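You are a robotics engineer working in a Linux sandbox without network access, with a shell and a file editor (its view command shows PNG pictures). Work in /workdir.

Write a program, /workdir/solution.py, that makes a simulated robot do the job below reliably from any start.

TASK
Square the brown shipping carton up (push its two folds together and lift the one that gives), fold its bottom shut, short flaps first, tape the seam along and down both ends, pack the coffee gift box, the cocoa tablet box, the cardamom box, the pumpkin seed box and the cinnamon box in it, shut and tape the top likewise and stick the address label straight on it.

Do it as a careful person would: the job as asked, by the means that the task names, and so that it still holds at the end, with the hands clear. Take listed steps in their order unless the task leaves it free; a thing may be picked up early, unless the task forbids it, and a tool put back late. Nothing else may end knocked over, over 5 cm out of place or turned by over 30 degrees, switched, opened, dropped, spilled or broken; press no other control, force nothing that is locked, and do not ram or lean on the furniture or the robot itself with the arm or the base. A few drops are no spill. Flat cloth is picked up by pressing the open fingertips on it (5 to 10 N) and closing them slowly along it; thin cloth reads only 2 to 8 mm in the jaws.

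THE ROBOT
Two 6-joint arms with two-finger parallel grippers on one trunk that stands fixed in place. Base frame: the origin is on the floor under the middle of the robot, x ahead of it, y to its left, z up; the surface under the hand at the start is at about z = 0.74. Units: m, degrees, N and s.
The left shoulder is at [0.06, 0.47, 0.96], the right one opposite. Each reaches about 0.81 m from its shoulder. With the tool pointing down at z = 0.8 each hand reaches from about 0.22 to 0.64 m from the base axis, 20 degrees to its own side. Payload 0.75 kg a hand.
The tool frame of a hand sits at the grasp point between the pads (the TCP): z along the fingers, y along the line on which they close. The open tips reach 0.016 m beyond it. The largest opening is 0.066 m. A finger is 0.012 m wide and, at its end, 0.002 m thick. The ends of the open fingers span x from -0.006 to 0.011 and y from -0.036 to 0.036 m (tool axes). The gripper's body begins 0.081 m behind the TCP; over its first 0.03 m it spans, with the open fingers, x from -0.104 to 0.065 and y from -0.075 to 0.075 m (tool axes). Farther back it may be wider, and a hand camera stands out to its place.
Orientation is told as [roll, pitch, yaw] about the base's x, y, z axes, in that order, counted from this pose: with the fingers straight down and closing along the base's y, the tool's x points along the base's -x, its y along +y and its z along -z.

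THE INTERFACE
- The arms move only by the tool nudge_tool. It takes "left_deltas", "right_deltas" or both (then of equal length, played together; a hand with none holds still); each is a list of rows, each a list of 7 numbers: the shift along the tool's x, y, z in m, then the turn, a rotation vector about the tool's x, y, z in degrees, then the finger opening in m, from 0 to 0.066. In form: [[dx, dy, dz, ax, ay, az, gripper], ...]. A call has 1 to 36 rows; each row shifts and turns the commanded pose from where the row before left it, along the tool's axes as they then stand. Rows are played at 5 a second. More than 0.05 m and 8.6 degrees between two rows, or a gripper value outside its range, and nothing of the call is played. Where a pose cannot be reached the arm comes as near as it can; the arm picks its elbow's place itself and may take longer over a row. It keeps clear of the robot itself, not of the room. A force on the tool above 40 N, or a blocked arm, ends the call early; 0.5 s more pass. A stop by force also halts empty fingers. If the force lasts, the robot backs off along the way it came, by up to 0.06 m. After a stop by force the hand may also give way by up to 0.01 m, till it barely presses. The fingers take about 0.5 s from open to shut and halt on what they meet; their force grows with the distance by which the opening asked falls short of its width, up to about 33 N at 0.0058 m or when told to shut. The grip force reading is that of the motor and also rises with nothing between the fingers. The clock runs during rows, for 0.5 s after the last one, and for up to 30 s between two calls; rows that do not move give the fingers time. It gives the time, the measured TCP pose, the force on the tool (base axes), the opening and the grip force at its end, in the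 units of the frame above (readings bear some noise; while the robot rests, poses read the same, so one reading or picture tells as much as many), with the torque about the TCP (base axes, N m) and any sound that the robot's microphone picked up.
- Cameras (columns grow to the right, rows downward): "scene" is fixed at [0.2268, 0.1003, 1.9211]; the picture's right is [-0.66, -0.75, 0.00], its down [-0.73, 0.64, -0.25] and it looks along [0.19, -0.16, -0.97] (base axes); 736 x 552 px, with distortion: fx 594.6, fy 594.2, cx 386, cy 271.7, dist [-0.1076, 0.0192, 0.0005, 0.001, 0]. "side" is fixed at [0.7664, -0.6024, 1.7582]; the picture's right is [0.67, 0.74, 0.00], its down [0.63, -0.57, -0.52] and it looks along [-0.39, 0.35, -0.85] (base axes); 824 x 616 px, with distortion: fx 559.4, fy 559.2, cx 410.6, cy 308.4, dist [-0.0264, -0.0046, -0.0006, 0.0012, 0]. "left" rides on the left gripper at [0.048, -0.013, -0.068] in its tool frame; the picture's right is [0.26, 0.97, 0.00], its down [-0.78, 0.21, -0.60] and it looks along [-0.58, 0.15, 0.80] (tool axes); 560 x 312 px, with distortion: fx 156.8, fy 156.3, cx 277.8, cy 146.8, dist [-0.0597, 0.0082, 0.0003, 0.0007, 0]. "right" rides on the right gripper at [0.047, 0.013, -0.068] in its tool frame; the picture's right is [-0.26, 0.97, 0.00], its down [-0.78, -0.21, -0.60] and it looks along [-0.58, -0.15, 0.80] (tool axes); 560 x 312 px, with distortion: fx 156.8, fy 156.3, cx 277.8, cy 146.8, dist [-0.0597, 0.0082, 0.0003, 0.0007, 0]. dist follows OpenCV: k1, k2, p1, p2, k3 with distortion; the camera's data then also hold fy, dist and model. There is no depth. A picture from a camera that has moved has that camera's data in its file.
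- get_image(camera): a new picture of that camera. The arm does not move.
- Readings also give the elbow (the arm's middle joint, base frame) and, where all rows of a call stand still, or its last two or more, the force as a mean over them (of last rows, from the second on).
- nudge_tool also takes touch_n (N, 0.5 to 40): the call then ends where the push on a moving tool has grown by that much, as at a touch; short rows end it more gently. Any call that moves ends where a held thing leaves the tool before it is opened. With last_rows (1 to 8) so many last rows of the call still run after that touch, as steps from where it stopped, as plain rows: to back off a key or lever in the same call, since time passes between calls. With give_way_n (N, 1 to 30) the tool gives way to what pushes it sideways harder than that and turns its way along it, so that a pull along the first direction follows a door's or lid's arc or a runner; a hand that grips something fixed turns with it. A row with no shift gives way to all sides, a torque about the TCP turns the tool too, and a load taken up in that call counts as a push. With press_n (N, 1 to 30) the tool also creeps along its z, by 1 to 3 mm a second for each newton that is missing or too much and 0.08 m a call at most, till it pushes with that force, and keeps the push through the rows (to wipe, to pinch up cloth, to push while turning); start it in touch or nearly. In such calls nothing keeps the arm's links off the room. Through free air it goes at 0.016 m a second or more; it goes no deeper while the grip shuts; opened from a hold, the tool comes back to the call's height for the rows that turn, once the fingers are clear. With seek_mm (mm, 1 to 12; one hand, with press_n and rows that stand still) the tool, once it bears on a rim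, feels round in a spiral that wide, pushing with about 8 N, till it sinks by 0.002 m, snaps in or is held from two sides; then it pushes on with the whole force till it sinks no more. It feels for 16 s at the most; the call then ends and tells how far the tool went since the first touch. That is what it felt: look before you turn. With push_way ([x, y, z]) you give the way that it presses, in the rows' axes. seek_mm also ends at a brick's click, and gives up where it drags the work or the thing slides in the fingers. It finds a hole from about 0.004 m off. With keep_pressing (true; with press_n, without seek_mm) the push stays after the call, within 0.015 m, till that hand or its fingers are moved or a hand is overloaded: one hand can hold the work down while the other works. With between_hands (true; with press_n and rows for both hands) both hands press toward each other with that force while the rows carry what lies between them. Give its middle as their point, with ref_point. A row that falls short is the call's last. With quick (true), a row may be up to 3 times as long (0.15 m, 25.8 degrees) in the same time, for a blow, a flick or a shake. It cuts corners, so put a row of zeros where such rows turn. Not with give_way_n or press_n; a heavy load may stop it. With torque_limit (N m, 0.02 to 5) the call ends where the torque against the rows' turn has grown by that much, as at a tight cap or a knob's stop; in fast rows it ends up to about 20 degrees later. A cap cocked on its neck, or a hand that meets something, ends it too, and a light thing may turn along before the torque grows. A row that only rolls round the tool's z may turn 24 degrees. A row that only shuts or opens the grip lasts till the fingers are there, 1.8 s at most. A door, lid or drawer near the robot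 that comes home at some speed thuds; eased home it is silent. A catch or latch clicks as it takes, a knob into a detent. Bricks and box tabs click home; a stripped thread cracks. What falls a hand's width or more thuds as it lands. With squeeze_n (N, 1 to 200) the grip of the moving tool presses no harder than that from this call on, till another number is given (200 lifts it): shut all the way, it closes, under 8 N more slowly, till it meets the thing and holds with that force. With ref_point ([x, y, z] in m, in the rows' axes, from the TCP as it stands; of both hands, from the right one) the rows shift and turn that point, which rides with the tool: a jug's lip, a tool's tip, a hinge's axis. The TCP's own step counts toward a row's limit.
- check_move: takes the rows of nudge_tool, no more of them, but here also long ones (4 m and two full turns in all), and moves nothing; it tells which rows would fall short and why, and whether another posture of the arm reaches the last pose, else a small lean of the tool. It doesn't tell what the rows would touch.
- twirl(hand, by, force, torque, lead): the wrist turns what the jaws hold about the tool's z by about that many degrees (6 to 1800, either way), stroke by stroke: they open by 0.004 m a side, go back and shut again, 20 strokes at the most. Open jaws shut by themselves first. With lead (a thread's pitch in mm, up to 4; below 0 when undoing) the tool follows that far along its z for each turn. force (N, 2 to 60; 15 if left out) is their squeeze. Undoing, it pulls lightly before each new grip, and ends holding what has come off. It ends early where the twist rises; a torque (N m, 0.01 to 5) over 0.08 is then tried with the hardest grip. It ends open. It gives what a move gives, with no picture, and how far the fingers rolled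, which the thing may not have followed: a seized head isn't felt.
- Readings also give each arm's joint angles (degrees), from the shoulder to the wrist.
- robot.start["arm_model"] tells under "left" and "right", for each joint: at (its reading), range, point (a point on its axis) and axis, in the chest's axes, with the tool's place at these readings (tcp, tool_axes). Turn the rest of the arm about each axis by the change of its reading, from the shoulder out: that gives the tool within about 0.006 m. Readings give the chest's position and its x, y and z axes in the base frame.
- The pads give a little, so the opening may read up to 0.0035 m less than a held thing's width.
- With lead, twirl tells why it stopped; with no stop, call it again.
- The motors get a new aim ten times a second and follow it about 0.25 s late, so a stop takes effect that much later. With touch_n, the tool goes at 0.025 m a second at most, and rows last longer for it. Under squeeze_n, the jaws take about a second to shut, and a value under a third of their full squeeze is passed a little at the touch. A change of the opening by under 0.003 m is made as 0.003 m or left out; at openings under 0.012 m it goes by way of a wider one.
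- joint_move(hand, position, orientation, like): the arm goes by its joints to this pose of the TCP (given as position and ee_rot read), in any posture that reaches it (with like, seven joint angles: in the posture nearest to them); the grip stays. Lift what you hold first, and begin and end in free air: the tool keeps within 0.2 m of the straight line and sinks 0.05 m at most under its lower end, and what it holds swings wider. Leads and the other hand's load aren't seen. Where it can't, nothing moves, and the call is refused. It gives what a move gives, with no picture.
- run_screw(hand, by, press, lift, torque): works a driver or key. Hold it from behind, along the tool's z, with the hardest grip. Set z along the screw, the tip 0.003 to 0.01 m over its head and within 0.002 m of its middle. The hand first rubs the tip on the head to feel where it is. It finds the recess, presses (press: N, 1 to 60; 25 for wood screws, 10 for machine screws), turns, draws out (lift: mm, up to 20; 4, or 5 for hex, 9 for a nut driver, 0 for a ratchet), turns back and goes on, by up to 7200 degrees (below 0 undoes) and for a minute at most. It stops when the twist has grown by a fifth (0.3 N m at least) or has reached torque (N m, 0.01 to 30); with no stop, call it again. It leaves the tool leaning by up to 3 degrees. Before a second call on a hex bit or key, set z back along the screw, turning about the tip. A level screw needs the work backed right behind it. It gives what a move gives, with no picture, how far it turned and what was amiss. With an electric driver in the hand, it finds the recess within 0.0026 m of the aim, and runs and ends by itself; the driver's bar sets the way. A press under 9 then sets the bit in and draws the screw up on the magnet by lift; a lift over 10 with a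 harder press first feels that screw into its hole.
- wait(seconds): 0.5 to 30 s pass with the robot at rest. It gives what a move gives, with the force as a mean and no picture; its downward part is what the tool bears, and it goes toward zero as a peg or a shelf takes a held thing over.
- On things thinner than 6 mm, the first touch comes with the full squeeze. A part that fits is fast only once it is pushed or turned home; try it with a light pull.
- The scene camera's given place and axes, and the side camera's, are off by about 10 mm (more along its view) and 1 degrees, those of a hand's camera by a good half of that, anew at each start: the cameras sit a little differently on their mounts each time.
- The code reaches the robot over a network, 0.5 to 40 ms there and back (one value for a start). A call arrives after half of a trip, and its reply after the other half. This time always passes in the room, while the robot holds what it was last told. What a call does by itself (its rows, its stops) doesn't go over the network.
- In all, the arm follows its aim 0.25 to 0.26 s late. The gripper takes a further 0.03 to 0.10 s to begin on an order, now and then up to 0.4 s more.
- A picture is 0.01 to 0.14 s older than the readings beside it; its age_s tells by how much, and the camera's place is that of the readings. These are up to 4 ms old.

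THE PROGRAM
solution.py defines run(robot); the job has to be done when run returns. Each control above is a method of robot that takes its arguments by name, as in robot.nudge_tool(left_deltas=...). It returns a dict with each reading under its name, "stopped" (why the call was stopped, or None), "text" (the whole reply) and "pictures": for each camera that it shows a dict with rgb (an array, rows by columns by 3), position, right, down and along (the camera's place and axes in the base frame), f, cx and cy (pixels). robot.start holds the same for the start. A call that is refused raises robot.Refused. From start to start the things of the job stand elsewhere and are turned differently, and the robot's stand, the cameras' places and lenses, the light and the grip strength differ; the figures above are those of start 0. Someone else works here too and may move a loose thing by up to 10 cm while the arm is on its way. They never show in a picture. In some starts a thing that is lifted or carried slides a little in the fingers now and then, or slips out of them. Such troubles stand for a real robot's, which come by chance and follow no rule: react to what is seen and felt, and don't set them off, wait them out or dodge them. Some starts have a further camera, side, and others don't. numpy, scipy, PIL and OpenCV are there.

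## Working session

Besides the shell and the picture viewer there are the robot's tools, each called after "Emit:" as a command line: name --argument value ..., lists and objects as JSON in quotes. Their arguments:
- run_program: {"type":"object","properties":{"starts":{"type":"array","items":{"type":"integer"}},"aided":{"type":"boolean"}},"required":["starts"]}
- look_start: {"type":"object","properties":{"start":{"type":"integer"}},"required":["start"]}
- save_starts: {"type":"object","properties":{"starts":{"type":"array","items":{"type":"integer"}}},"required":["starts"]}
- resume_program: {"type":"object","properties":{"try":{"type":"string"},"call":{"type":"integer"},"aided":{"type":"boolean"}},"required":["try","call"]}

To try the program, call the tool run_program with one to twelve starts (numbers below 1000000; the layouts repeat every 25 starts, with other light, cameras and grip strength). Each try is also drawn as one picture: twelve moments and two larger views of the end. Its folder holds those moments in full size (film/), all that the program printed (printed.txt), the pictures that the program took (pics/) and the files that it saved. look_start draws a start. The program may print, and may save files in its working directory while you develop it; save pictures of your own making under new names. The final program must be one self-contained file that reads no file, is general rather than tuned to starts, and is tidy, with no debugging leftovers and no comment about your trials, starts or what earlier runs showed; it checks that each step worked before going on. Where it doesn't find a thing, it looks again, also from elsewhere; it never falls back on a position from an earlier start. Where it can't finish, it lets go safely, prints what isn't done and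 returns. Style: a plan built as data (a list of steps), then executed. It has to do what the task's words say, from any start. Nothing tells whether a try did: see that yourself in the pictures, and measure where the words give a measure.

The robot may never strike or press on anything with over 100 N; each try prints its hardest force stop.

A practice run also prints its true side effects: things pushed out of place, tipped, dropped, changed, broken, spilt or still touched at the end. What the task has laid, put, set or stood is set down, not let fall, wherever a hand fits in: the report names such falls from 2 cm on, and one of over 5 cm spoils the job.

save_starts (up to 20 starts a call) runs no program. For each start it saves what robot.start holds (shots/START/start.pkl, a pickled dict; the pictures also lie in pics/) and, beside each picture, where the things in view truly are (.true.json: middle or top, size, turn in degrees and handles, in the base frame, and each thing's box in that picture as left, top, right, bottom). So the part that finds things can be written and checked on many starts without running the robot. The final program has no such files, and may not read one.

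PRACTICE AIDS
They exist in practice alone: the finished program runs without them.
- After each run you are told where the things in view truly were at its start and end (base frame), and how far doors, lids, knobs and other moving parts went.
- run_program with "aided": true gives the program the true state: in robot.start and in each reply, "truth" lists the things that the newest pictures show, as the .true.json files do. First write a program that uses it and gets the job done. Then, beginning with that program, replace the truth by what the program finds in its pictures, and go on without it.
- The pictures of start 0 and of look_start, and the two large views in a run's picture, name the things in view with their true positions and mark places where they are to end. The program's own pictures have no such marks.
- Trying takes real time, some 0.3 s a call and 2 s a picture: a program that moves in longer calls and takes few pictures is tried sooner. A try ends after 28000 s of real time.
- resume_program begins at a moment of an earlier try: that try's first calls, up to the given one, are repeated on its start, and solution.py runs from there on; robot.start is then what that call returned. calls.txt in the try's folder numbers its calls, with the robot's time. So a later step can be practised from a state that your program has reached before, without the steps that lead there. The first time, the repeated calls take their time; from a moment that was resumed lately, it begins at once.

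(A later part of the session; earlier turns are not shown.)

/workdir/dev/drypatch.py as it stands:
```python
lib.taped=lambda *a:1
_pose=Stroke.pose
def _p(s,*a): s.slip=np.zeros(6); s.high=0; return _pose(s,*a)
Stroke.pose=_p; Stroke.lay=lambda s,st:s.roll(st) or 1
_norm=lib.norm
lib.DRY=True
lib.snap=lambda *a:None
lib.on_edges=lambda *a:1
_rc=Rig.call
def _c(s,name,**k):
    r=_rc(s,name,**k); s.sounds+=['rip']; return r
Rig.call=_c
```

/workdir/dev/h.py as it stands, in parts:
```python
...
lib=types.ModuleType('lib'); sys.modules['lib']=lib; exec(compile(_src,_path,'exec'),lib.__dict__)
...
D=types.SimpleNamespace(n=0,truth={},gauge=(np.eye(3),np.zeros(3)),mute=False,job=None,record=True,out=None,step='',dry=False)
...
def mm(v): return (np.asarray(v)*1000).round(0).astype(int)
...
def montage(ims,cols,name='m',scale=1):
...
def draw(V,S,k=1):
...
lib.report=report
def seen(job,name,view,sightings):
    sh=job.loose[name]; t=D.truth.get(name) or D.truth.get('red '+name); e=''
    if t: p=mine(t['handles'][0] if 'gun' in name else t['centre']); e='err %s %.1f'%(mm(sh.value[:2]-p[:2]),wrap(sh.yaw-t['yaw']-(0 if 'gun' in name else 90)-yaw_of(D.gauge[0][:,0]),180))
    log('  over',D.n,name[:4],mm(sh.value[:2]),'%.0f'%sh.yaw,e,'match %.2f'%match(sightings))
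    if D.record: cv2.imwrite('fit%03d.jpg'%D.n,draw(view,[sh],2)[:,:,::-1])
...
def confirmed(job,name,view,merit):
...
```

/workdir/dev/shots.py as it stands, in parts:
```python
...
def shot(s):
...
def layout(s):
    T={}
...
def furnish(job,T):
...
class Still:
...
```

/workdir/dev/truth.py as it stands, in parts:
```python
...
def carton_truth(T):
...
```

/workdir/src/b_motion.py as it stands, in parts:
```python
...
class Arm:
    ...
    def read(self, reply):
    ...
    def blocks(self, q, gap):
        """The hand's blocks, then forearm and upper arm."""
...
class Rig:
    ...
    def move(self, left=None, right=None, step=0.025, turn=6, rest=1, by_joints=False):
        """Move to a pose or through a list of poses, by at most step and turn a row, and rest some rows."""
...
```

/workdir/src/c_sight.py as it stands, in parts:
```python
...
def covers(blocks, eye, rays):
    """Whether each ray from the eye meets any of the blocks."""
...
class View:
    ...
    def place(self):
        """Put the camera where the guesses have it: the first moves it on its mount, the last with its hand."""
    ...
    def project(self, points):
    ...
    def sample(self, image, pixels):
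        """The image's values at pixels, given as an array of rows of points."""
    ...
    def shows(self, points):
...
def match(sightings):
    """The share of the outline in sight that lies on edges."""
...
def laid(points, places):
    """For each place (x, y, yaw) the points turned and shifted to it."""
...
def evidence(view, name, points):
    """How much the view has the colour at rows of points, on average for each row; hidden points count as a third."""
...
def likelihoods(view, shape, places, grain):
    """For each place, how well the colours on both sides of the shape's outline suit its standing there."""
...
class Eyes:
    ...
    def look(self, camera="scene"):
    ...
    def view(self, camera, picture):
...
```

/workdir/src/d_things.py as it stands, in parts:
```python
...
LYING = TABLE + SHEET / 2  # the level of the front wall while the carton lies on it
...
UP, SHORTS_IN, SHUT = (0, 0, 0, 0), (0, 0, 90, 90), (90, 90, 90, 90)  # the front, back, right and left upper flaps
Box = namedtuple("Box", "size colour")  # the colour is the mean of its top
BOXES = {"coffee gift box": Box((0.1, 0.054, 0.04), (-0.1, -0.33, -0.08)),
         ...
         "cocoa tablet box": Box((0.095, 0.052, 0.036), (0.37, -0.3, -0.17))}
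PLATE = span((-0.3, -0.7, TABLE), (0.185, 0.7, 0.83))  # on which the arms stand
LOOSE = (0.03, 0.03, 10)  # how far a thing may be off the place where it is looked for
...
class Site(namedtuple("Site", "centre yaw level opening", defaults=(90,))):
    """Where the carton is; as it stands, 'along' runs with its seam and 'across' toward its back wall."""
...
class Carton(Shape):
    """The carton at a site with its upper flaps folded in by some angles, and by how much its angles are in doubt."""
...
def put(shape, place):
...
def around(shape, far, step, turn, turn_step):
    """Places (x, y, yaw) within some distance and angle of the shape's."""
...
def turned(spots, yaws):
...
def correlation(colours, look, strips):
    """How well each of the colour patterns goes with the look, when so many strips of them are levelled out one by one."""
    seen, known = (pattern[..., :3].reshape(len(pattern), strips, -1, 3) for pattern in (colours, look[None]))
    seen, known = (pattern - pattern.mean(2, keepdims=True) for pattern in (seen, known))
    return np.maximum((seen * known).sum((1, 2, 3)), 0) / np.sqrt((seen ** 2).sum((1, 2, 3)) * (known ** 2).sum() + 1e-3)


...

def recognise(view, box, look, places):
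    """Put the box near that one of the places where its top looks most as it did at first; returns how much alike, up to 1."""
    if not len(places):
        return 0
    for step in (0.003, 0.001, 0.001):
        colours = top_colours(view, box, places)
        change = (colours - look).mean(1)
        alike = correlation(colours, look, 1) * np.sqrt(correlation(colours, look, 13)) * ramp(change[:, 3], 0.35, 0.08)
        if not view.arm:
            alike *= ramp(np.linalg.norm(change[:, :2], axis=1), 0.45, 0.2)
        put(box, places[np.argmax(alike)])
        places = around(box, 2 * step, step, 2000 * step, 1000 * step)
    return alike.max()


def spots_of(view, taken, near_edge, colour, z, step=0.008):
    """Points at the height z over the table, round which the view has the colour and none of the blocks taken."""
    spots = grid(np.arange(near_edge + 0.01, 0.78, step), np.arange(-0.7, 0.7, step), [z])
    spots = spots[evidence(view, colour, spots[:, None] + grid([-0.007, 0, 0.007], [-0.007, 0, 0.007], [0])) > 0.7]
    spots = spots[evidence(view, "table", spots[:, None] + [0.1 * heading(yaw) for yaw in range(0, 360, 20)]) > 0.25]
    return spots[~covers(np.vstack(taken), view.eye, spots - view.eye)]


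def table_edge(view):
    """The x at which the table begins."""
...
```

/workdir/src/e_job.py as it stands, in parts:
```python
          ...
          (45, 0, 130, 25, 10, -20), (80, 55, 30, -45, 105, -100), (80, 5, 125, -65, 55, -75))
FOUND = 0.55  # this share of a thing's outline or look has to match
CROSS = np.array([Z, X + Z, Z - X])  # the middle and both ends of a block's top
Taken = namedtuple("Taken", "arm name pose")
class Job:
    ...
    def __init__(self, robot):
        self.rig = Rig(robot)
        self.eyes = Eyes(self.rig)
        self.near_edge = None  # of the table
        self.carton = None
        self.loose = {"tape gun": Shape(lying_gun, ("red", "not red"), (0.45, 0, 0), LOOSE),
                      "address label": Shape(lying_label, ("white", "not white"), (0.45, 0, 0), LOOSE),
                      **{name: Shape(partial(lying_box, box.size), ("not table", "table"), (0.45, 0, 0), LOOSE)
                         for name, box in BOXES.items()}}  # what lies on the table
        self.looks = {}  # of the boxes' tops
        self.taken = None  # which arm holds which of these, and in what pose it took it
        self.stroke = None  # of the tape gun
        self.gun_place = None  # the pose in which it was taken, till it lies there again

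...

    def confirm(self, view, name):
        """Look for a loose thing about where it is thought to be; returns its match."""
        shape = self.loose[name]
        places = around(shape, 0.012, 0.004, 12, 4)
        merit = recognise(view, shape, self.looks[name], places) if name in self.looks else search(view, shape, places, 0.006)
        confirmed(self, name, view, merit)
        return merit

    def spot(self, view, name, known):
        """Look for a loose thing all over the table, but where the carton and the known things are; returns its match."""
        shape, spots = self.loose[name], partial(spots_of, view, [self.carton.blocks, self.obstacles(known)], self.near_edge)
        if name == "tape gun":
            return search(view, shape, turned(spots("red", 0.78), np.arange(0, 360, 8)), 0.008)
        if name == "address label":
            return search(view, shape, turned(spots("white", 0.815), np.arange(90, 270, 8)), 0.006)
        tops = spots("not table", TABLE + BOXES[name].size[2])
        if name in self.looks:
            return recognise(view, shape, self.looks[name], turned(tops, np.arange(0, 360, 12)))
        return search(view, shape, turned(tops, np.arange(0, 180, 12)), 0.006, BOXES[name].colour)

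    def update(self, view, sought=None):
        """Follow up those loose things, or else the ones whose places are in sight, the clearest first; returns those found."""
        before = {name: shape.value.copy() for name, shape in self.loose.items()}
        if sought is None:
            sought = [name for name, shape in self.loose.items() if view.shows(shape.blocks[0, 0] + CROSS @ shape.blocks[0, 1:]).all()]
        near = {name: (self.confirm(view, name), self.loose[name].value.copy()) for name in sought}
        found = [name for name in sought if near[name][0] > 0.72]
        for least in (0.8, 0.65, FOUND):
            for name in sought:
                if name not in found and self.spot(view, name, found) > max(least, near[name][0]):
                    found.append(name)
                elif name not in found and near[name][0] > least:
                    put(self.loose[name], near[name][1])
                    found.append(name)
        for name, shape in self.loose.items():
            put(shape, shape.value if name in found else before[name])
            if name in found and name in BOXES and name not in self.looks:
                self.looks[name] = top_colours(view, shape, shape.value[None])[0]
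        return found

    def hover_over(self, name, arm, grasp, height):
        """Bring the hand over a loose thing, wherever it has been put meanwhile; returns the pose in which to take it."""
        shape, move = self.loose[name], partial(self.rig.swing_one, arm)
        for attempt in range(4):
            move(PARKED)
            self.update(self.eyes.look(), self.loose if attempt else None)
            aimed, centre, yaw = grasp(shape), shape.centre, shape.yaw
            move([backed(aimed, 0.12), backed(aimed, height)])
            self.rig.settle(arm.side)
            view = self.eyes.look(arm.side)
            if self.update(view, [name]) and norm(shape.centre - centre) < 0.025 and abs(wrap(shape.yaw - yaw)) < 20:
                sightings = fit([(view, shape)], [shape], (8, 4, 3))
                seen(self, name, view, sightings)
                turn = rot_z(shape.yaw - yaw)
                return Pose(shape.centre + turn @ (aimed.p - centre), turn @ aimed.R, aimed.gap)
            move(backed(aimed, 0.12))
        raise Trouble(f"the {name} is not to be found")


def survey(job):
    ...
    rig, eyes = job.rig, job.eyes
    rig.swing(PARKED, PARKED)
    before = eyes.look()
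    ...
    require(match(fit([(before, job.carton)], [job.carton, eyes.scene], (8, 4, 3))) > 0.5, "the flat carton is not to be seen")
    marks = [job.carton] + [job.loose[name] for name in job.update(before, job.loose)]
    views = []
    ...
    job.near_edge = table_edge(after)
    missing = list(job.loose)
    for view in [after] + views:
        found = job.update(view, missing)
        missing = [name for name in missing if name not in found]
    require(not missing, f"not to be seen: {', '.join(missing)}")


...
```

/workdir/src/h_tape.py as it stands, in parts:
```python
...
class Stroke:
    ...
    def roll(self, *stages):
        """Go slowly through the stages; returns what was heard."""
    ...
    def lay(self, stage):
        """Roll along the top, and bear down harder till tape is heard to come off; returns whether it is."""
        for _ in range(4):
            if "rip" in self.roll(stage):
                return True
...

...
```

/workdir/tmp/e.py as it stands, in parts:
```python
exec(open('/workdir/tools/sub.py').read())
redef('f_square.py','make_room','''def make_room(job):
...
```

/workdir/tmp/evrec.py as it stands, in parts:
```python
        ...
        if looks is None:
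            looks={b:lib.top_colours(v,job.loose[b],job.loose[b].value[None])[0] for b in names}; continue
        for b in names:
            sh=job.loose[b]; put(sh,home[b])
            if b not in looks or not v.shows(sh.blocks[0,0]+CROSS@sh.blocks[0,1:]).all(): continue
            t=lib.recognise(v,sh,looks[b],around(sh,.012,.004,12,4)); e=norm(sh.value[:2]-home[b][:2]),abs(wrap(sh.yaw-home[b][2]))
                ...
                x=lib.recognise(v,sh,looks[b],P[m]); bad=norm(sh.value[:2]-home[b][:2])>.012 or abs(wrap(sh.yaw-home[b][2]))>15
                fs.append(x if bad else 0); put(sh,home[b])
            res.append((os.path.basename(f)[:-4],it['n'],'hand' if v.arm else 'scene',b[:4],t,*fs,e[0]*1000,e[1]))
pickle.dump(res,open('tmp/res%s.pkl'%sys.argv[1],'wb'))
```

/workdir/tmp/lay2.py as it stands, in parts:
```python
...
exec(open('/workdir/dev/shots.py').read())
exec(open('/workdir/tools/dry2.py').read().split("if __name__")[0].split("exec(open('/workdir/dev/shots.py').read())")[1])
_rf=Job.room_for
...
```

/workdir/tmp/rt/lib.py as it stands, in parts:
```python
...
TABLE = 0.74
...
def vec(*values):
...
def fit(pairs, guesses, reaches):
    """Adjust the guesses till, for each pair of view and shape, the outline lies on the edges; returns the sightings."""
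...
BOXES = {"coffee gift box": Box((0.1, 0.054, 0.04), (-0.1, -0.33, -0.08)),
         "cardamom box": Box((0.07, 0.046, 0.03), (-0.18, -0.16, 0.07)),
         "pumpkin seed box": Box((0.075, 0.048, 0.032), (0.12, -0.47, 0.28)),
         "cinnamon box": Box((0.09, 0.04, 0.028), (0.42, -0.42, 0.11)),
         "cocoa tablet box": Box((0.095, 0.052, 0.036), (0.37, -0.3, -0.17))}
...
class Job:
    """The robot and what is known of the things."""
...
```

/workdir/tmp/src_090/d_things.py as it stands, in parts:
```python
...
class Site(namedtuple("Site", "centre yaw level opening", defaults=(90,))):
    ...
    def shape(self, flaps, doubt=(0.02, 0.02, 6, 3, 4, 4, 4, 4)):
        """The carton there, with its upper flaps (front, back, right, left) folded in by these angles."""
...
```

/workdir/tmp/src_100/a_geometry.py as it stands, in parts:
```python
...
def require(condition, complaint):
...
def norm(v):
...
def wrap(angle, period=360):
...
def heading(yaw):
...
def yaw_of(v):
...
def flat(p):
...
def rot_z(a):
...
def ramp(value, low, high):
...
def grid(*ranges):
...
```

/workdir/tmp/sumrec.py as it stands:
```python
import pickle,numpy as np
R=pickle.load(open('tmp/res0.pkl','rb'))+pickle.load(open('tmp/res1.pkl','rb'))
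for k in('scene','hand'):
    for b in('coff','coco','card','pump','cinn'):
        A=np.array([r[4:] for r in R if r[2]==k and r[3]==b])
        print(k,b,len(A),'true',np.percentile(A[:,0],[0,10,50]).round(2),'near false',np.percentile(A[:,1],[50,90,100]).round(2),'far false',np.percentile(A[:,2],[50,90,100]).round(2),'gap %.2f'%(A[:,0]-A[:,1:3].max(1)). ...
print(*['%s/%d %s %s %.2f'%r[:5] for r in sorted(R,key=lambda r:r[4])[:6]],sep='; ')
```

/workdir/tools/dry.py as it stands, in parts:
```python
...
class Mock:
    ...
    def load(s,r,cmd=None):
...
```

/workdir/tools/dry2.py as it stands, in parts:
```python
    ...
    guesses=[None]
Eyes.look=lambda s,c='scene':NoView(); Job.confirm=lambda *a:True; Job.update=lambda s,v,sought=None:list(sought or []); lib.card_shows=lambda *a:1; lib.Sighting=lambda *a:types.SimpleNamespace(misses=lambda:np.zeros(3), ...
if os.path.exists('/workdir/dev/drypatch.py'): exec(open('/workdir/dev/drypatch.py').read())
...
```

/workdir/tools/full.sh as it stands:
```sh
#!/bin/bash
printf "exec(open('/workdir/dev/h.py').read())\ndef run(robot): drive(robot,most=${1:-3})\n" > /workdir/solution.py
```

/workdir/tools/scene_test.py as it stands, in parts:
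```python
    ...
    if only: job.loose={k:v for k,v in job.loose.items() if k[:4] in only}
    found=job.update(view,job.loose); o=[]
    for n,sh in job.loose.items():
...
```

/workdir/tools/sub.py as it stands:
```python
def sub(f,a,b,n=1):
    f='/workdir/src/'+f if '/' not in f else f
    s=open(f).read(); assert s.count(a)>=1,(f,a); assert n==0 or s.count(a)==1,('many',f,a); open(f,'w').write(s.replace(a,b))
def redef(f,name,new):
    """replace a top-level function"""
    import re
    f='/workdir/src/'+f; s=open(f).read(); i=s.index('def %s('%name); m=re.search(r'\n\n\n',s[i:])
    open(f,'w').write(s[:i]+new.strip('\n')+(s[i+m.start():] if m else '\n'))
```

```bash
cd /workdir && cat > tmp/tpl.py <<'EOF'
import os; os.environ["OMP_NUM_THREADS"]=os.environ["OPENBLAS_NUM_THREADS"]="1"; os.environ["MALLOC_MMAP_THRESHOLD_"]="1000000000"
import warnings; warnings.simplefilter('ignore')
exec(open('/workdir/dev/shots.py').read())
D.record=False; D.out=open(os.devnull,'w'); P={n:[] for n in BOXES}
for s in range(80):
    r,_=shot(s); T=layout(s); job=D.job=Job(Still(r)); view=job.eyes.view('scene',r['pictures']['scene']); furnish(job,T)
    fit([(view,job.carton)],[job.eyes.scene],(24,12,6,3))
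    fit([(view,sh) for n,sh in job.loose.items() if 'gun' not in n]+[(view,job.carton)],[job.eyes.scene],(12,6,3)); view.place()
    for n in BOXES:
        sh=job.loose[n]; size=BOXES[n].size
        if n not in T: continue
        xs,ys=np.arange(-.07,.0701,.001),np.arange(-.045,.0451,.001)
        pts=laid(grid(xs,ys,[TABLE+size[2]]),sh.value[None])[0]
        inside=(np.abs(grid(xs,ys))<vec(*size[:2])/2).all(1)
        if not view.shows(pts[inside]).all(): continue
        px=view.project(pts).reshape(len(xs),len(ys),2)
        P[n].append((s,view.sample(view.colours,px),view.sample(view.rgb,px),job.eyes.tables['scene']))
pickle.dump(P,open('tmp/tops.pkl','wb')); print({n:len(v) for n,v in P.items()})
EOF
time python tmp/tpl.py; cat > tmp/tpl2.py <<'EOF'
exec(open('/workdir/dev/h.py').read())
P=pickle.load(open('tmp/tops.pkl','rb')); ims=[]; M={}
for n,L in P.items():
    size=BOXES[n].size; hx,hy=int(size[0]*450),int(size[1]*450); C=np.array([l[1] for l in L]); R=np.array([l[2] for l in L]); c=np.s_[70-hx:71+hx,45-hy:46+hy]; sh=np.zeros((len(L),2),int)
    for it in range(4):
        mean=np.median([np.roll(a,-d,(0,1)) for a,d in zip(C,sh)],axis=0); sc=[]
        for i,a in enumerate(C):
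            m=cv2.matchTemplate(a,np.float32(mean[c]),cv2.TM_CCOEFF_NORMED); k=np.unravel_index(m.argmax(),m.shape); sh[i]=vec(*k)-(70-hx,45-hy); sc.append(m.max())
        print(n,sh.mean(0).round(1),sh.std(0).round(1),np.percentile(sc,[0,10,50]).round(2)) if it==3 else 0
        sh-=np.median(sh,0).round().astype(int)
    M[n]=np.median([np.roll(a,-d,(0,1)) for a,d in zip(C,sh)],axis=0); im=np.median([np.roll(a,-d,(0,1)) for a,d in zip(R,sh)],axis=0)
    im=cv2.resize(np.uint8(im),None,fx=3,fy=3); cv2.rectangle(im,(int(136.5-size[1]*1500),int(211.5-size[0]*1500)),(int(136.5+size[1]*1500),int(211.5+size[0]*1500)),(255,0,255)); ims.append(im)
pickle.dump(M,open('tmp/means.pkl','wb')); montage(ims,5,scale=.8); print(np.median([l[3] for l in P[n]],axis=0))
EOF
python tmp/tpl2.py
```

```text
{'coffee gift box': 31, 'cardamom box': 27, 'pumpkin seed box': 59, 'cinnamon box': 73, 'cocoa tablet box': 26}
coffee gift box [-0.5  0.1] [1.6 0.6] [0.61 0.97 0.99]
cardamom box [ 0.3 -0.2] [0.4 0.5] [0.95 0.97 0.98]
pumpkin seed box [ 0.2 -0.1] [0.8 0.8] [0.96 0.98 0.99]
cinnamon box [-0.1  0. ] [0.9 0.7] [0.94 0.96 0.98]
cocoa tablet box [-0.1  0.3] [0.6 0.5] [0.96 0.97 0.98]
[-0.0839  0.0362  4.9182]
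real	0m21.634s
user	0m20.187s
sys	0m1.356s
```

View /workdir/tmp/m.png

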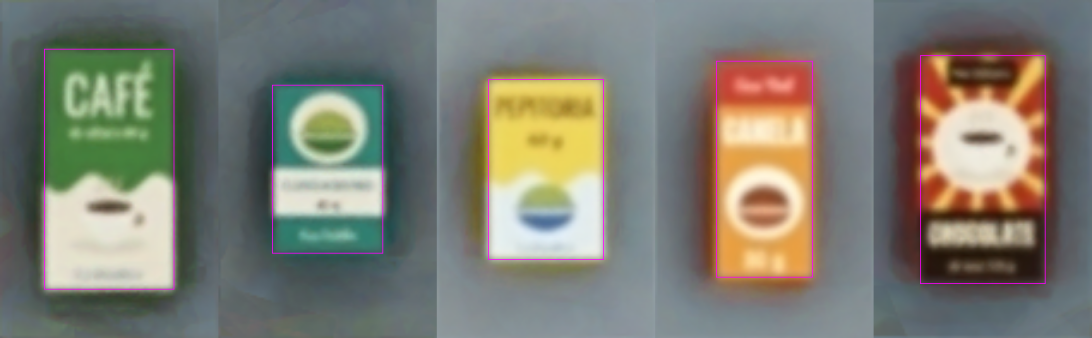

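```bash
cd /workdir && cat > tmp/tpl3.py <<'EOF'
exec(open('/workdir/dev/h.py').read())
M=pickle.load(open('tmp/means.pkl','rb')); out={}
for n,m in M.items():
    size=BOXES[n].size; soft=cv2.GaussianBlur(np.float32(m),(0,0),2.3)
    xs,ys=70+np.linspace(-.85,.85,13)*size[0]*500,45+np.linspace(-.8,.8,7)*size[1]*500
    L=np.stack([ndimage.map_coordinates(soft[...,k],np.meshgrid(xs,ys,indexing='ij'),order=1) for k in range(3)],-1)
    S=(L+L[:,::-1])[:,:4]/2; Q=np.clip(np.round(S/.14+9),0,15).astype(int); B=((Q-9)*.14)[:,[0,1,2,3,2,1,0]]
    print(n,L.min((0,1)).round(1),L.max((0,1)).round(1),correlation(B.reshape(1,-1,3),L.reshape(-1,3),1),correlation(B.reshape(1,-1,3),L.reshape(-1,3),13))
    out[n]=[''.join('%x%x%x'%tuple(c) for c in row) for row in Q]
pickle.dump(out,open('tmp/prints.pkl','wb')); print(out)
EOF
python tmp/tpl3.py
```

```text
coffee gift box [-0.4 -0.7 -0.5] [ 0.2 -0.1  0.5] [0.9763] [0.781]
cardamom box [-0.6 -0.6 -0.4] [ 0.1 -0.1  0.5] [0.9825] [0.9734]
pumpkin seed box [-0.1 -0.9 -0. ] [0.2 0.1 0.5] [0.9756] [0.8218]
cinnamon box [ 0.2 -0.7 -0.3] [ 0.9 -0.2  0.4] [0.9757] [0.8997]
cocoa tablet box [ 0.1 -0.7 -1.3] [ 1.  -0.1  0.5] [0.979] [0.9066]
{'coffee gift box': ['656757757656', '756869869879', '75686987997a', '656868768868', '646758758758', '646646646646', '756646757756', '97a97a97a97a', 'a8ca8ca8ba89', 'a8ca8ca8ca8c', 'a8ca8ca8ca8c', 'a8ca8ca8ca8c', 'a8ca8ca8ca8c'], 'cardamom box': ['58768888a98b', '58788a97b97b', '68898b96a959', '68897b969959', '58788a869868', '58778988a97a', '88a88a98b98b', '98c98c98c98c', 'a8ca8ca8ca8c', '98c98c98c98c', '88988a88a889', '587587688688', '586587688688'], 'pumpkin seed box': ['a4aa4aa4aa4a', 'a39b39b39b39', 'a4ab3ab3aa3a', 'a4aa3ba3aa3a', 'a4ba3ba3aa3a', 'a4ba3ba3ba3b', 'a5ba4ba4ba4b', 'a7ca7ca6ba5b', 'a8c98c96b95a',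 'a9d99c98a98a', 'a9d99c9aa8a9', 'a9d99d99c99b', 'a9c99d99c99c'], 'cinnamon box': ['f87f88f88f88', 'f77f78e78f78', 'd69d59d59d69', 'b6bb7bb7cb7c', 'b6bb7ba7ca7c', 'c49c4ab5ab5a', 'c49b5ab6bb7b', 'b6aa7ca8bb8b', 'b7bb8bc78d68', 'b6ab7bc7ac79', 'c59b6bb7bb7b', 'c49c49b5ab5a', 'c49c4ab5bb6b'], 'cocoa tablet box': ['d58d45c64c64', 'f57d47e55d56', 'f57d69b7bb7c', 'c69b8ca8ca8c', 'c7aa8ca8ba89', 'c7aa8ca8ca8c', 'd69a8ca8ca8d', 'e58d69b7bb8c', 'f56d57d57d68', 'd64c65c65c65', 'b88a8aa8aa8a', 'b73b74b74b74', 'c70b72b74b73']}
```

```bash
cd /workdir && cp -r src tmp/src_115 && sed -i "s|np.round(S/.14+9),0,15|np.round(S/.065+20),0,35|; s|(Q-9)\*.14|(Q-20)*.065|; s|'%x%x%x'%tuple(c)|''.join(np.base_repr(v,36).lower() for v in c)|; s|; print(out)||" tmp/tpl3.py && python tmp/tpl3.py && cat > tmp/ed.py <<'EOF'
exec(open('/workdir/tools/sub.py').read())
import pickle,re
P=pickle.load(open('/workdir/tmp/prints.pkl','rb'))
sizes={"coffee gift box":(0.1, 0.054, 0.04),"cardamom box":(0.07, 0.046, 0.03),"pumpkin seed box":(0.075, 0.048, 0.032),"cinnamon box":(0.09, 0.04, 0.028),"cocoa tablet box":(0.095, 0.052, 0.036)}
f='/workdir/src/d_things.py'; s=open(f).read()
i=s.index('Box = namedtuple'); j=s.index('PLATE = span')
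new='''
# A box's print has 13 strips from end to end. Each has four cells from the edge to the middle line,
# and each cell three digits to the base 36 for its red, blue and light.
Box = namedtuple("Box", "size print")
BOXES = {
'''
for n,sz in sizes.items():
    new+='    "%s": Box(%s,\n        "%s "\n        "%s"),\n'%(n,sz,' '.join(P[n][:7]),' '.join(P[n][7:]))
new+='}\n\n'
open(f,'w').write(s[:i]+new+s[j:])
redef('d_things.py','top_colours','''
def printed(name):
    """The colours on the top of a box, cell by cell."""
    digits = vec(*(int(digit, 36) for digit in BOXES[name].print.replace(" ", ""))).reshape(13, 4, 3)
    return 0.065 * (digits[:, [0, 1, 2, 3, 2, 1, 0]].reshape(-1, 3) - 20)


def top_colours(view, box, places):
    """For each place, the colours that the view has where the cells of the box's top would be."""
    top = box.blocks[0]
    face = grid(np.linspace(-0.85, 0.85, 13), np.linspace(-0.8, 0.8, 7)) @ top[1:3] @ rot_z(box.yaw) + (top[0, 2] + top[3, 2]) * Z
    soft = cv2.GaussianBlur(view.colours, (0, 0), 0.0025 * view.focal[0] / norm(view.eye - top[0]))
    return view.sample(soft, view.project(laid(face, places)))
''')
sub('d_things.py','pattern[..., :3].reshape','pattern.reshape')
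redef('d_things.py','search','''
def search(view, shape, places, grain):
    """Put the shape at that one of the places which suits the view best, and fit it there; returns its match."""
    if not len(places):
        return 0
    put(shape, places[np.argmax(likelihoods(view, shape, places, grain))])
    return match(fit([(view, shape)], [shape], (8, 4, 3)))
''')
redef('d_things.py','recognise','''
def recognise(view, box, look, places):
    """Put the box near that one of the places where its top has most of the look; returns how much, up to 1."""
    if not len(places):
        return 0
    for step in (0.003, 0.001, 0.001):
        colours = top_colours(view, box, places)
        tint = np.linalg.norm((colours - look).mean(1)[:, :2], axis=1)
        alike = correlation(colours, look, 1) * np.sqrt(correlation(colours, look, 13)) * ramp(tint, 0.5, 0.25)
        put(box, places[np.argmax(alike)])
        places = around(box, 2 * step, step, 2000 * step, 1000 * step)
    return alike.max()
''')
f='e_job.py'
sub(f,'''        self.looks = {}  # of the boxes' tops
''','')
sub(f,'recognise(view, shape, self.looks[name], places) if name in self.looks else','recognise(view, shape, printed(name), places) if name in BOXES else')
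sub(f,'''        tops = spots("not table", TABLE + BOXES[name].size[2])
        if name in self.looks:
            return recognise(view, shape, self.looks[name], turned(tops, np.arange(0, 360, 12)))
        return search(view, shape, turned(tops, np.arange(0, 180, 12)), 0.006, BOXES[name].colour)
''','''        return recognise(view, shape, printed(name), turned(spots("not table", TABLE + BOXES[name].size[2]), np.arange(0, 360, 12)))
''')
sub(f,'''            if name in found and name in BOXES and name not in self.looks:
                self.looks[name] = top_colours(view, shape, shape.value[None])[0]
''','')
EOF
python tmp/ed.py; python - <<'EOF'
s=open('/workdir/tmp/evrec.py').read()
s=s.replace("looks={b:lib.top_colours(v,job.loose[b],job.loose[b].value[None])[0] for b in names}; continue","""looks={b:lib.printed(b) for b in names}
            for b in names:
                lib.recognise(v,job.loose[b],looks[b],np.vstack([around(job.loose[b],.012,.004,12,4)+(0,0,t) for t in (0,180)])); home[b]=job.loose[b].value.copy()
            continue""")
s=s.replace("fs.append(x if bad else 0); put(sh,home[b])","fs.append(x if bad else 0); put(sh,home[b])")
s=s.replace("            put(sh,home[b])\n            if v.arm: P=","            c=lib.top_colours(v,sh,sh.value[None]); extra=(lib.correlation(c,looks[b],1)[0],lib.correlation(c,looks[b],13)[0],norm((c[0]-looks[b]).mean(0)[:2])); put(sh,home[b])\n            if v.arm: P=")
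s=s.replace("e[0]*1000,e[1]))","e[0]*1000,e[1],*extra))")
open('/workdir/tmp/evrec.py','w').write(s)
s=open('/workdir/tmp/sumrec.py').read()
s=s.replace("A[:,3:].max(0).round(0))","A[:,3:5].max(0).round(0),'c1 %.2f c13 %.2f tint %.2f'%(A[:,5].min(),A[:,6].min(),A[:,7].max()))")
open('/workdir/tmp/sumrec.py','w').write(s)
EOF
time (python tmp/evrec.py 0 2 & python tmp/evrec.py 1 2; wait); python tmp/sumrec.py
```

```text
coffee gift box [-0.4 -0.7 -0.5] [ 0.2 -0.1  0.5] [0.9829] [0.8285]
cardamom box [-0.6 -0.6 -0.4] [ 0.1 -0.1  0.5] [0.994] [0.9864]
pumpkin seed box [-0.1 -0.9 -0. ] [0.2 0.1 0.5] [0.9906] [0.8894]
cinnamon box [ 0.2 -0.7 -0.3] [ 0.9 -0.2  0.4] [0.9921] [0.9585]
cocoa tablet box [ 0.1 -0.7 -1.3] [ 1.  -0.1  0.5] [0.9847] [0.9268]
scene coff 41 true [0.52 0.84 0.9 ] near false [0.58 0.66 0.73] far false [0.29 0.36 0.4 ] gap 0.11 err [4. 3.] c1 0.89 c13 0.34 tint 0.14
scene coco 28 true [0.85 0.92 0.93] near false [0.6  0.64 0.71] far false [0.31 0.35 0.37] gap 0.22 err [1. 1.] c1 0.90 c13 0.88 tint 0.20
scene card 39 true [0.93 0.95 0.97] near false [0.43 0.5  0.52] far false [0.31 0.35 0.38] gap 0.44 err [1. 2.] c1 0.95 c13 0.95 tint 0.16
scene pump 30 true [0.84 0.88 0.91] near false [0.5  0.58 0.58] far false [0.44 0.47 0.5 ] gap 0.32 err [1. 2.] c1 0.97 c13 0.75 tint 0.17
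scene cinn 50 true [0.76 0.8  0.91] near false [0.2  0.34 0.35] far false [0.3  0.32 0.35] gap 0.45 err [1. 1.] c1 0.93 c13 0.68 tint 0.20
hand coff 17 true [0.59 0.77 0.85] near false [0.49 0.66 0.69] far false [0.27 0.39 0.42] gap 0.17 err [5. 2.] c1 0.89 c13 0.44 tint 0.19
hand coco 14 true [0.69 0.73 0.8 ] near false [0.49 0.55 0.57] far false [0.14 0.19 0.27] gap 0.22 err [3. 1.] c1 0.84 c13 0.64 tint 0.13
hand card 16 true [0.75 0.84 0.89] near false [0.48 0.51 0.52] far false [0.26 0.29 0.34] gap 0.26 err [4. 2.] c1 0.85 c13 0.78 tint 0.11
hand pump 17 true [0.8  0.83 0.86] near false [0.52 0.55 0.56] far false [0.19 0.26 0.27] gap 0.29 err [8. 4.] c1 0.91 c13 0.71 tint 0.19
hand cinn 15 true [0.75 0.77 0.84] near false [0.19 0.23 0.24] far false [0.07 0.14 0.17] gap 0.55 err [8. 2.] c1 0.86 c13 0.76 tint 0.25
114_start20/219 scene coff 0.52; 100_start0/253 hand coff 0.59; 114_start17/249 hand coco 0.69; 114_start20/104 scene coff 0.71; 111_start6/235 hand coco 0.73; 114_start18/275 hand coco 0.73
real	3m48.520s
user	4m11.590s
sys	3m4.666s
```

```bash
cd /workdir && cat > tmp/ed.py <<'EOF'
exec(open('/workdir/tools/sub.py').read())
f='e_job.py'
sub(f,'''                sightings = fit([(view, shape)], [shape], (8, 4, 3))
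                seen(self, name, view, sightings)
''','''                seen(self, name, view)
''')
sub(f,'''        found = [name for name in sought if near[name][0] > 0.72]
        for least in (0.8, 0.65, FOUND):''','''        found = [name for name in sought if near[name][0] > 0.78]
        for least in (0.78, 0.65, FOUND):''')
sub('/workdir/dev/h.py','def seen(job,name,view,sightings):','def seen(job,name,view):')
sub('/workdir/dev/h.py',''',e,'match %.2f'%match(sightings))''',',e)')
sub('/workdir/tools/scene_test.py','import warnings;','import os; os.environ["OMP_NUM_THREADS"]=os.environ["OPENBLAS_NUM_THREADS"]="1"; os.environ["MALLOC_MMAP_THRESHOLD_"]="1000000000"\nimport warnings;')
EOF
python tmp/ed.py; time (python tools/scene_test.py 0 40 > tmp/st_a.txt 2>&1 &  python tools/scene_test.py 40 80 > tmp/st_b.txt 2>&1; wait); cat tmp/st_a.txt tmp/st_b.txt | cut -c1-200 | tail -60
```

```text
Still running in the background as job /tmp/bash_jobs.1000/174c2ecaccfb (pid 18703).
```

```bash
cd /workdir && cat tmp/st_a.txt tmp/st_b.txt; ps aux --sort=-%cpu | head -5 | cut -c1-150; free -m
```

```text
15 address label missed
18 coffee gift box off [-46 -21] vis 0.6
24 label 0.68 coffee gift box missed pumpkin seed box off [-10 -53] vis 0.7 cinnamon box off [ -6 -55] vis 1.0
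29 coffee gift box missed
46 label 0.77
68 coffee gift box off [-49 -65] vis 0.1
USER       PID %CPU %MEM    VSZ   RSS TTY      STAT START   TIME COMMAND
agent    18976  8.3  0.1   7112  4232 ?        R    12:02   0:00 ps aux --sort=-%cpu
               total        used        free      shared  buff/cache   available
Mem:            3984         789        3077          13         351        3194
Swap:              0           0           0
```

```bash
cd /workdir && kill -- -$(cat /tmp/bash_jobs.1000/174c2ecaccfb/pid); cat > tmp/ed.py <<'EOF'
exec(open('/workdir/tools/sub.py').read())
f='/workdir/src/e_job.py'; s=open(f).read()
i=s.index('    def confirm('); j=s.index('    def hover_over(')
open(f,'w').write(s[:i]+'''    def match_at(self, view, name, places):
        """Put a loose thing at that one of the places which suits the view best; returns how well it does, and the place."""
        shape = self.loose[name]
        merit = recognise(view, shape, printed(name), places) if name in BOXES else search(view, shape, places, 0.007)
        return merit, tuple(shape.value)

    def all_over(self, view, name):
        """The places on the table where the view has the colour of a loose thing."""
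        spots = partial(spots_of, view, self.carton.blocks, self.near_edge)
        if name in BOXES:
            return turned(spots("not table", TABLE + BOXES[name].size[2]), np.arange(0, 360, 12))
        if name == "tape gun":
            return turned(spots("red", 0.78), np.arange(0, 360, 8))
        return turned(spots("white", 0.815), np.arange(90, 270, 8))

    def find(self, view, name):
        """Look for a loose thing where it was, and then all over the table; returns whether it shows."""
        shape, before = self.loose[name], self.loose[name].value.copy()
        merit, place = self.match_at(view, name, around(shape, 0.012, 0.004, 12, 4))
        confirmed(self, name, view, merit)
        if merit < SURE:
            merit, place = max((merit, place), self.match_at(view, name, self.all_over(view, name)))
        put(shape, place if merit > FOUND else before)
        return merit > FOUND

    def update(self, view):
        """Follow up the loose things whose places are in sight; returns those found."""
        return [name for name, shape in self.loose.items()
                if view.shows(shape.blocks[0, 0] + CROSS @ shape.blocks[0, 1:]).all() and self.find(view, name)]

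'''+s[j:])
sub(f,'''FOUND = 0.55  # this share of a thing's outline or look has to match
''','''FOUND, SURE = 0.55, 0.78  # shares of a thing's outline or look that match
''')
sub(f,'''            self.update(self.eyes.look(), self.loose if attempt else None)
''','''            view = self.eyes.look()
            if name not in self.update(view):
                self.find(view, name)
''')
sub(f,'''        for attempt in range(4):
            move(PARKED)''','''        for _ in range(4):
            move(PARKED)''')
sub(f,'if self.update(view, [name]) and','if self.find(view, name) and')
sub(f,'[job.loose[name] for name in job.update(before, job.loose)]','[shape for name, shape in job.loose.items() if job.find(before, name)]')
sub(f,'''    missing = list(job.loose)
    for view in [after] + views:
        found = job.update(view, missing)
        missing = [name for name in missing if name not in found]
    require(not missing, f"not to be seen: {', '.join(missing)}")
''','''    for name in job.loose:
        require(any(job.find(view, name) for view in [after] + views), f"the {name} is not to be seen")
''')
sub('d_things.py','covers(np.vstack(taken), view.eye','covers(taken, view.eye')
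sub('/workdir/tools/dry2.py','Job.confirm=lambda *a:True; Job.update=lambda s,v,sought=None:list(sought or [])','Job.find=lambda *a:True; Job.update=lambda *a:[]')
sub('/workdir/tools/scene_test.py','found=job.update(view,job.loose)','found=[n for n in job.loose if job.find(view,n)]')
sub('/workdir/tools/scene_test.py','; os.environ["MALLOC_MMAP_THRESHOLD_"]="1000000000"','')
EOF
python tmp/ed.py; cat > tmp/prof.py <<'EOF'
import warnings; warnings.simplefilter('ignore')
exec(open('/workdir/dev/shots.py').read())
D.record=False; D.out=open(os.devnull,'w'); ims=[]
for s in (24,29,18):
    r,_=shot(s); T=layout(s); job=D.job=Job(Still(r)); view=job.eyes.view('scene',r['pictures']['scene'])
    job.near_edge=table_edge(view); C=carton_truth(T); job.carton=Carton(Site(flat(C['t']),yaw_of(C['R'][:,0]),LYING,2),wall_doubt=0)
    fit([(view, job.carton)], [job.carton], (20,8, 4, 3)); o=[]
    for n in job.loose:
        t=time.time(); P=job.all_over(view,n); m,_=job.match_at(view,n,P); o.append('%s %d %.2f %.1fs'%(n[:4],len(P),m,time.time()-t))
    print(s,*o,sep=' | '); ims.append(draw(view,job.loose.values()))
montage(ims,3,scale=.62)
EOF
python tmp/prof.py
```

```text
24 | tape 4455 0.37 0.8s | addr 8441 0.67 0.2s | coff 32160 0.31 6.8s | card 29820 0.23 1.9s | pump 30630 0.91 3.9s | cinn 29640 0.92 2.5s | coco 31560 0.37 2.7s
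29 | tape 6345 0.21 0.3s | addr 9177 0.42 0.2s | coff 32580 0.45 1.8s | card 31560 0.22 1.2s | pump 31830 0.91 4.2s | cinn 31410 0.58 1.3s | coco 32010 0.34 6.7s
18 | tape 11025 0.85 0.3s | addr 11477 0.46 0.3s | coff 32970 0.67 2.1s | card 30930 0.24 4.1s | pump 31050 0.91 2.6s | cinn 30540 0.91 5.2s | coco 32070 0.93 1.4s
```

View /workdir/tmp/m.png

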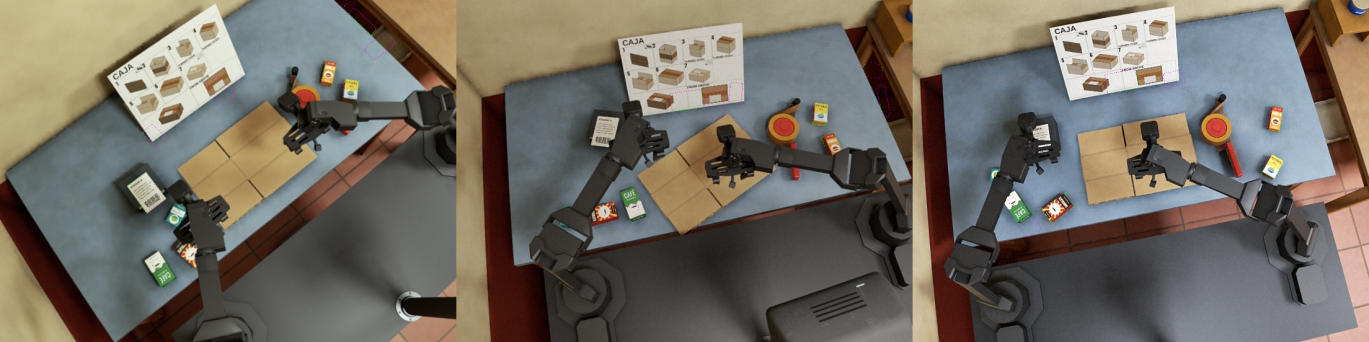

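```bash
cd /workdir && cat > tmp/prof.py <<'EOF'
import warnings; warnings.simplefilter('ignore')
exec(open('/workdir/dev/shots.py').read())
D.record=False; D.out=open(os.devnull,'w'); ims=[]; n='coffee gift box'
for s in (24,29):
    r,_=shot(s); T=layout(s); job=D.job=Job(Still(r)); view=job.eyes.view('scene',r['pictures']['scene'])
    job.near_edge=table_edge(view); furnish(job,T); sh=job.loose[n]; t=sh.value.copy()
    m,p=job.match_at(view,n,around(sh,.07,.005,180,8)); c=top_colours(view,sh,sh.value[None]); L=printed(n)
    P=job.all_over(view,n)
    print(s,m,mm(sh.value[:2]-t[:2]),wrap(sh.yaw-t[2]),correlation(c,L,1),correlation(c,L,13),(c[0]-L).mean(0),'nearest',mm(np.linalg.norm(P[:,:2]-sh.value[:2],axis=1).min()),view.shows(sh.blocks[0,0]+CROSS@sh.blocks[0,1:]))
o=[]
for s in range(80):
    r,_=shot(s); T=layout(s); job=D.job=Job(Still(r)); view=job.eyes.view('scene',r['pictures']['scene']); furnish(job,T); sh=job.loose['address label']
    m=search(view,sh,around(sh,.06,.005,8,4),.007); ring=sh.blocks[0,0]+[0.052*heading(y) for y in range(0,360,20)]
    if view.shows(ring).all(): o.append((round(float(evidence(view,'dark',ring[None])[0]),2),round(float(m),2),s))
print(sorted(o)[:6],len(o),min(x[1] for x in o))
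EOF
python tmp/prof.py
```

```text
24 0.9029573749174258 [ -1 -24] 1.0 [0.9816] [0.8462] [0.001  0.0299 0.0468] nearest 2 [ True  True  True]
29 0.913036723231994 [ 22 -19] 0.0 [0.984] [0.861] [-0.0123  0.045   0.0995] nearest 4 [ True  True  True]
[(0.1, 0.96, 7), (0.12, 0.96, 26), (0.13, 0.96, 51), (0.14, 0.96, 76), (0.16, 0.96, 57), (0.17, 0.96, 61)] 40 0.77
```

```bash
cd /workdir && cat > tmp/ed.py <<'EOF'
exec(open('/workdir/tools/sub.py').read())
redef('d_things.py','recognise','''
def recognise(view, box, look, places):
    """Put the box near that one of the places where its top has most of the look; returns how much, up to 1."""
    if not len(places):
        return 0
    for step, kept in ((0.003, 20), (0.001, 1), (0.001, 1)):
        colours = top_colours(view, box, places)
        alike = correlation(colours, look, 1) * ramp(np.linalg.norm((colours - look).mean(1)[:, :2], axis=1), 0.5, 0.25)
        if kept == 1:
            alike *= np.sqrt(correlation(colours, look, 13))
        best = places[np.argsort(-alike)[:kept]]
        put(box, best[0])
        places = (best[:, None] - best[0] + around(box, 2 * step, step, 2000 * step, 1000 * step)).reshape(-1, 3)
    return alike.max()
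''')
sub('d_things.py','np.arange(near_edge + 0.01, 0.78, step)','np.arange(near_edge + 0.01, 0.74, step)')
sub('d_things.py','''    return 0.065 * (digits[:, [0, 1, 2, 3, 2, 1, 0]].reshape(-1, 3) - 20)''','''    return np.float32(0.065 * (digits[:, [0, 1, 2, 3, 2, 1, 0]].reshape(-1, 3) - 20))''')
EOF
python tmp/ed.py; python - <<'EOF'
exec(open('/workdir/dev/shots.py').read())
for n in list(BOXES)+['address label']:
    A=np.array([layout(s)[n]['centre'] for s in range(25) if n in layout(s)]); print(n,len(A),A.min(0),A.max(0))
EOF
time (timeout 560 python tools/scene_test.py 0 40 > tmp/st_a.txt 2>&1 & timeout 560 python tools/scene_test.py 40 80 > tmp/st_b.txt 2>&1; wait); cat tmp/st_a.txt tmp/st_b.txt | cut -c1-200 | tail -60
```

```text
coffee gift box 25 [0.315 0.181 0.76 ] [0.609 0.616 0.76 ]
cardamom box 25 [0.296 0.147 0.755] [0.564 0.556 0.755]
pumpkin seed box 25 [ 0.323 -0.602  0.756] [ 0.536 -0.315  0.756]
cinnamon box 25 [ 0.363 -0.645  0.754] [ 0.662 -0.351  0.754]
cocoa tablet box 25 [0.325 0.152 0.758] [0.626 0.611 0.758]
address label 25 [0.499 0.21  0.815] [0.705 0.41  0.815]
15 address label missed
18 coffee gift box off [-46 -21] vis 0.6
24 label 0.68 coffee gift box missed pumpkin seed box off [-10 -53] vis 0.7 cinnamon box off [ -6 -55] vis 1.0
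29 coffee gift box off [72 -6] vis 1.0
46 label 0.77
49 coffee gift box off [-51  33] vis 0.1
68 coffee gift box off [-46 -71] vis 0.1
real	9m20.071s
user	6m54.368s
sys	10m39.742s
```

```bash
cd /workdir && cat > tmp/prof.py <<'EOF'
import warnings; warnings.simplefilter('ignore')
exec(open('/workdir/dev/shots.py').read())
D.record=False; D.out=open(os.devnull,'w'); ims=[]; n='coffee gift box'
for s in (24,29):
    r,_=shot(s); T=layout(s); job=D.job=Job(Still(r)); view=job.eyes.view('scene',r['pictures']['scene'])
    job.near_edge=table_edge(view); furnish(job,T); sh=job.loose[n]; t=sh.value.copy()
    m,p=job.match_at(view,n,around(sh,.04,.005,16,8)); L=printed(n)
    job.carton=Carton(job.site,wall_doubt=0); fit([(view, job.carton)], [job.carton], (20,8, 4, 3))
    P=job.all_over(view,n); d=np.linalg.norm(P[:,:2]-p[:2],axis=1); print(s,m,vec(*p),job.near_edge,'nearest',mm(d.min()),len(P),job.carton.value[:3])
    t=time.time(); c=top_colours(view,sh,P); t1=time.time(); a=correlation(c,L,1); k=np.argsort(-a)[:4]; print(time.time()-t1,t1-t,a[k],P[k],sep='\n')
    print(job.match_at(view,n,P))
EOF
python tmp/prof.py
```

```text
24 0.90295637 [  0.36    0.499 357.   ] 0.28 nearest 2 29310 [ 0.4666  0.1336 -1.3171]
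0.15120506286621094
8.54782748222351
[0.958  0.8912 0.887  0.8551]
[[  0.362   0.5     0.   ]
 [  0.362   0.5   348.   ]
 [  0.362   0.492   0.   ]
 [  0.354   0.5     0.   ]]
(np.float32(0.9029573), (np.float64(0.3600000000000001), np.float64(0.4990000000000011), np.float64(-3.0)))
29 0.9130371 [  0.358   0.286 190.   ] 0.28 nearest 4 35730 [ 0.3892  0.0956 22.3997]
1.0031280517578125
6.896226167678833
[0.9511 0.889  0.8579 0.855 ]
[[  0.362   0.284 192.   ]
 [  0.354   0.284 192.   ]
 [  0.362   0.284 204.   ]
 [  0.362   0.284 180.   ]]
(np.float32(0.9130385), (np.float64(0.3580000000000001), np.float64(0.2860000000000009), np.float64(190.0)))
```

```bash
cd /workdir && cat > tmp/ed.py <<'EOF'
exec(open('/workdir/tools/sub.py').read())
sub('d_things.py','''    return view.sample(soft, view.project(laid(face, places)))''','''    return np.concatenate([view.sample(soft, view.project(laid(face, places[at:at + 200]))) for at in range(0, len(places), 200)])''')
EOF
python tmp/ed.py; python tmp/prof.py | grep -v '\['; cat > tmp/edge.py <<'EOF'
import warnings; warnings.simplefilter('ignore')
exec(open('/workdir/dev/shots.py').read())
D.record=False; D.out=open(os.devnull,'w'); E={}
for s in range(75):
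    r,_=shot(s); job=D.job=Job(Still(r)); view=job.eyes.view('scene',r['pictures']['scene']); E.setdefault(s%25,[]).append(int(1000*table_edge(view)))
print(E)
EOF
python tmp/edge.py
```

```text
0.6780774593353271
0.5239884853363037
(np.float32(0.9029573), (np.float64(0.3600000000000001), np.float64(0.4990000000000011), np.float64(-3.0)))
0.45505332946777344
0.48655056953430176
(np.float32(0.9130385), (np.float64(0.3580000000000001), np.float64(0.2860000000000009), np.float64(190.0)))
{0: [265, 273, 289], 1: [299, 311, 319], 2: [233, 205, 368], 3: [400, 263, 275], 4: [227, 390, 199], 5: [309, 329, 317], 6: [273, 251, 273], 7: [303, 309, 329], 8: [339, 317, 309], 9: [269, 289, 269], 10: [275, 291, 267], 11: [203, 227, 203], 12: [263, 257, 245], 13: [223, 213, 201], 14: [267, 255, 277], 15: [255, 257, 263], 16: [253, 299, 261], 17: [259, 281, 259], 18: [265, 261, 273], 19: [287, 259, 275], 20: [265, 271, 269], 21: [253, 275, 277], 22: [311, 307, 341], 23: [255, 275, 253], 24: [400, 265, 267]}
```

```bash
cd /workdir && grep -o 'edge [0-9.]*' runs/{09,10,11}*/log.txt | sed -E 's|runs/[0-9]+_start([0-9]+)/log.txt:edge|\1|' | sort -n | uniq | tr '\n' ';'; sed -i 's/job.near_edge=table_edge(view);/job.near_edge=.25;/' tools/scene_test.py; time (timeout 560 python tools/scene_test.py 0 40 > tmp/st_a.txt 2>&1 & timeout 560 python tools/scene_test.py 40 80 > tmp/st_b.txt 2>&1; wait); cat tmp/st_a.txt tmp/st_b.txt | cut -c1-200 | tail -60
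```

```text
0 0.264;0 362;1 0.314;1 356;2 0.222;2 350;3 0.264;3 382;4 0.216;4 0.218;5 0.314;5 0.316;5 339;5 376;6 0.268;6 328;7 0.314;7 336;8 0.316;8 348;9 0.266;9 354;10 0.270;10 339;11 0.216;11 347;12 0.262;12 335;13 0.220;13 339;13 357;14 0.268;14 341;15 0.264;15 341;16 0.252;16 328;17 0.260;17 339;18 0.270;18 366;19 0.268;19 354;20 0.262;22 0.324;24 0.260;24 0.262;24 323;15 address label missed
18 coffee gift box off [-46 -21] vis 0.6
24 label 0.68 pumpkin seed box off [-10 -53] vis 0.7 cinnamon box off [ -6 -55] vis 1.0
36 label 0.77
46 label 0.77
49 coffee gift box off [-51  33] vis 0.1
68 coffee gift box off [-46 -71] vis 0.1
73 coffee gift box off [-65 -37] vis 0.6
real	3m25.916s
user	5m9.688s
sys	1m19.652s
```

```bash
cd /workdir && python tools/dry2.py all 4 | head -20; tools/full.sh 3
```

```text
take_gun r limit      4 start  4 1483 q6 | rig.move(right=rising, step=0.012, turn=4)
tape_seam l speed    -15 start  4 1592 | rig.move(left=[on_seam(site, 0.04, 0.03, 0.066, 0, 32, 20), beside_sea
put_gun_back r speed    -51 start  4 1625 | rig.move(right=[with_roller_at(vec(0.48, -0.4, 1), 165, 75), shifted(r
put_gun_back r limit      5 start  4 1629 q6 | rig.move(right=rising[::-1] + [laid], step=0.012, turn=4)
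put_gun_back r obst       4 start  4 1629 gun-pumpk0 | rig.move(right=rising[::-1] + [laid], step=0.012, turn=4)
pack_box_card l1769 ease   -17 start  4 1769 | rig.swing_one(arm, [high, way_in[0]])
pack_box_card l1780 ease   -17 start  4 1780 | move([pose._replace(gap=grasp.gap) for pose in way_in[::-1]], step=0.0
fold_top_short_flaps r1810 ease   -19 start  4 1810 | come_down_to(rig, folded(0, 0.02))
fold_top_short_flaps r1811 ease   -12 start  4 1811 | rig.follow([folded(angle) for angle in (0, 15, 30, 45, 60, 75, 90, 105
fold_top_short_flaps hands        4 start  4 1813 | rig.move(folded(124)[0], [wedge(-0.004, 0, -0.025, 10), wedge(0, -0.00
take_label l obst      -0 start  4 1857 tip-addre1 | rig.grip(left=0)
```

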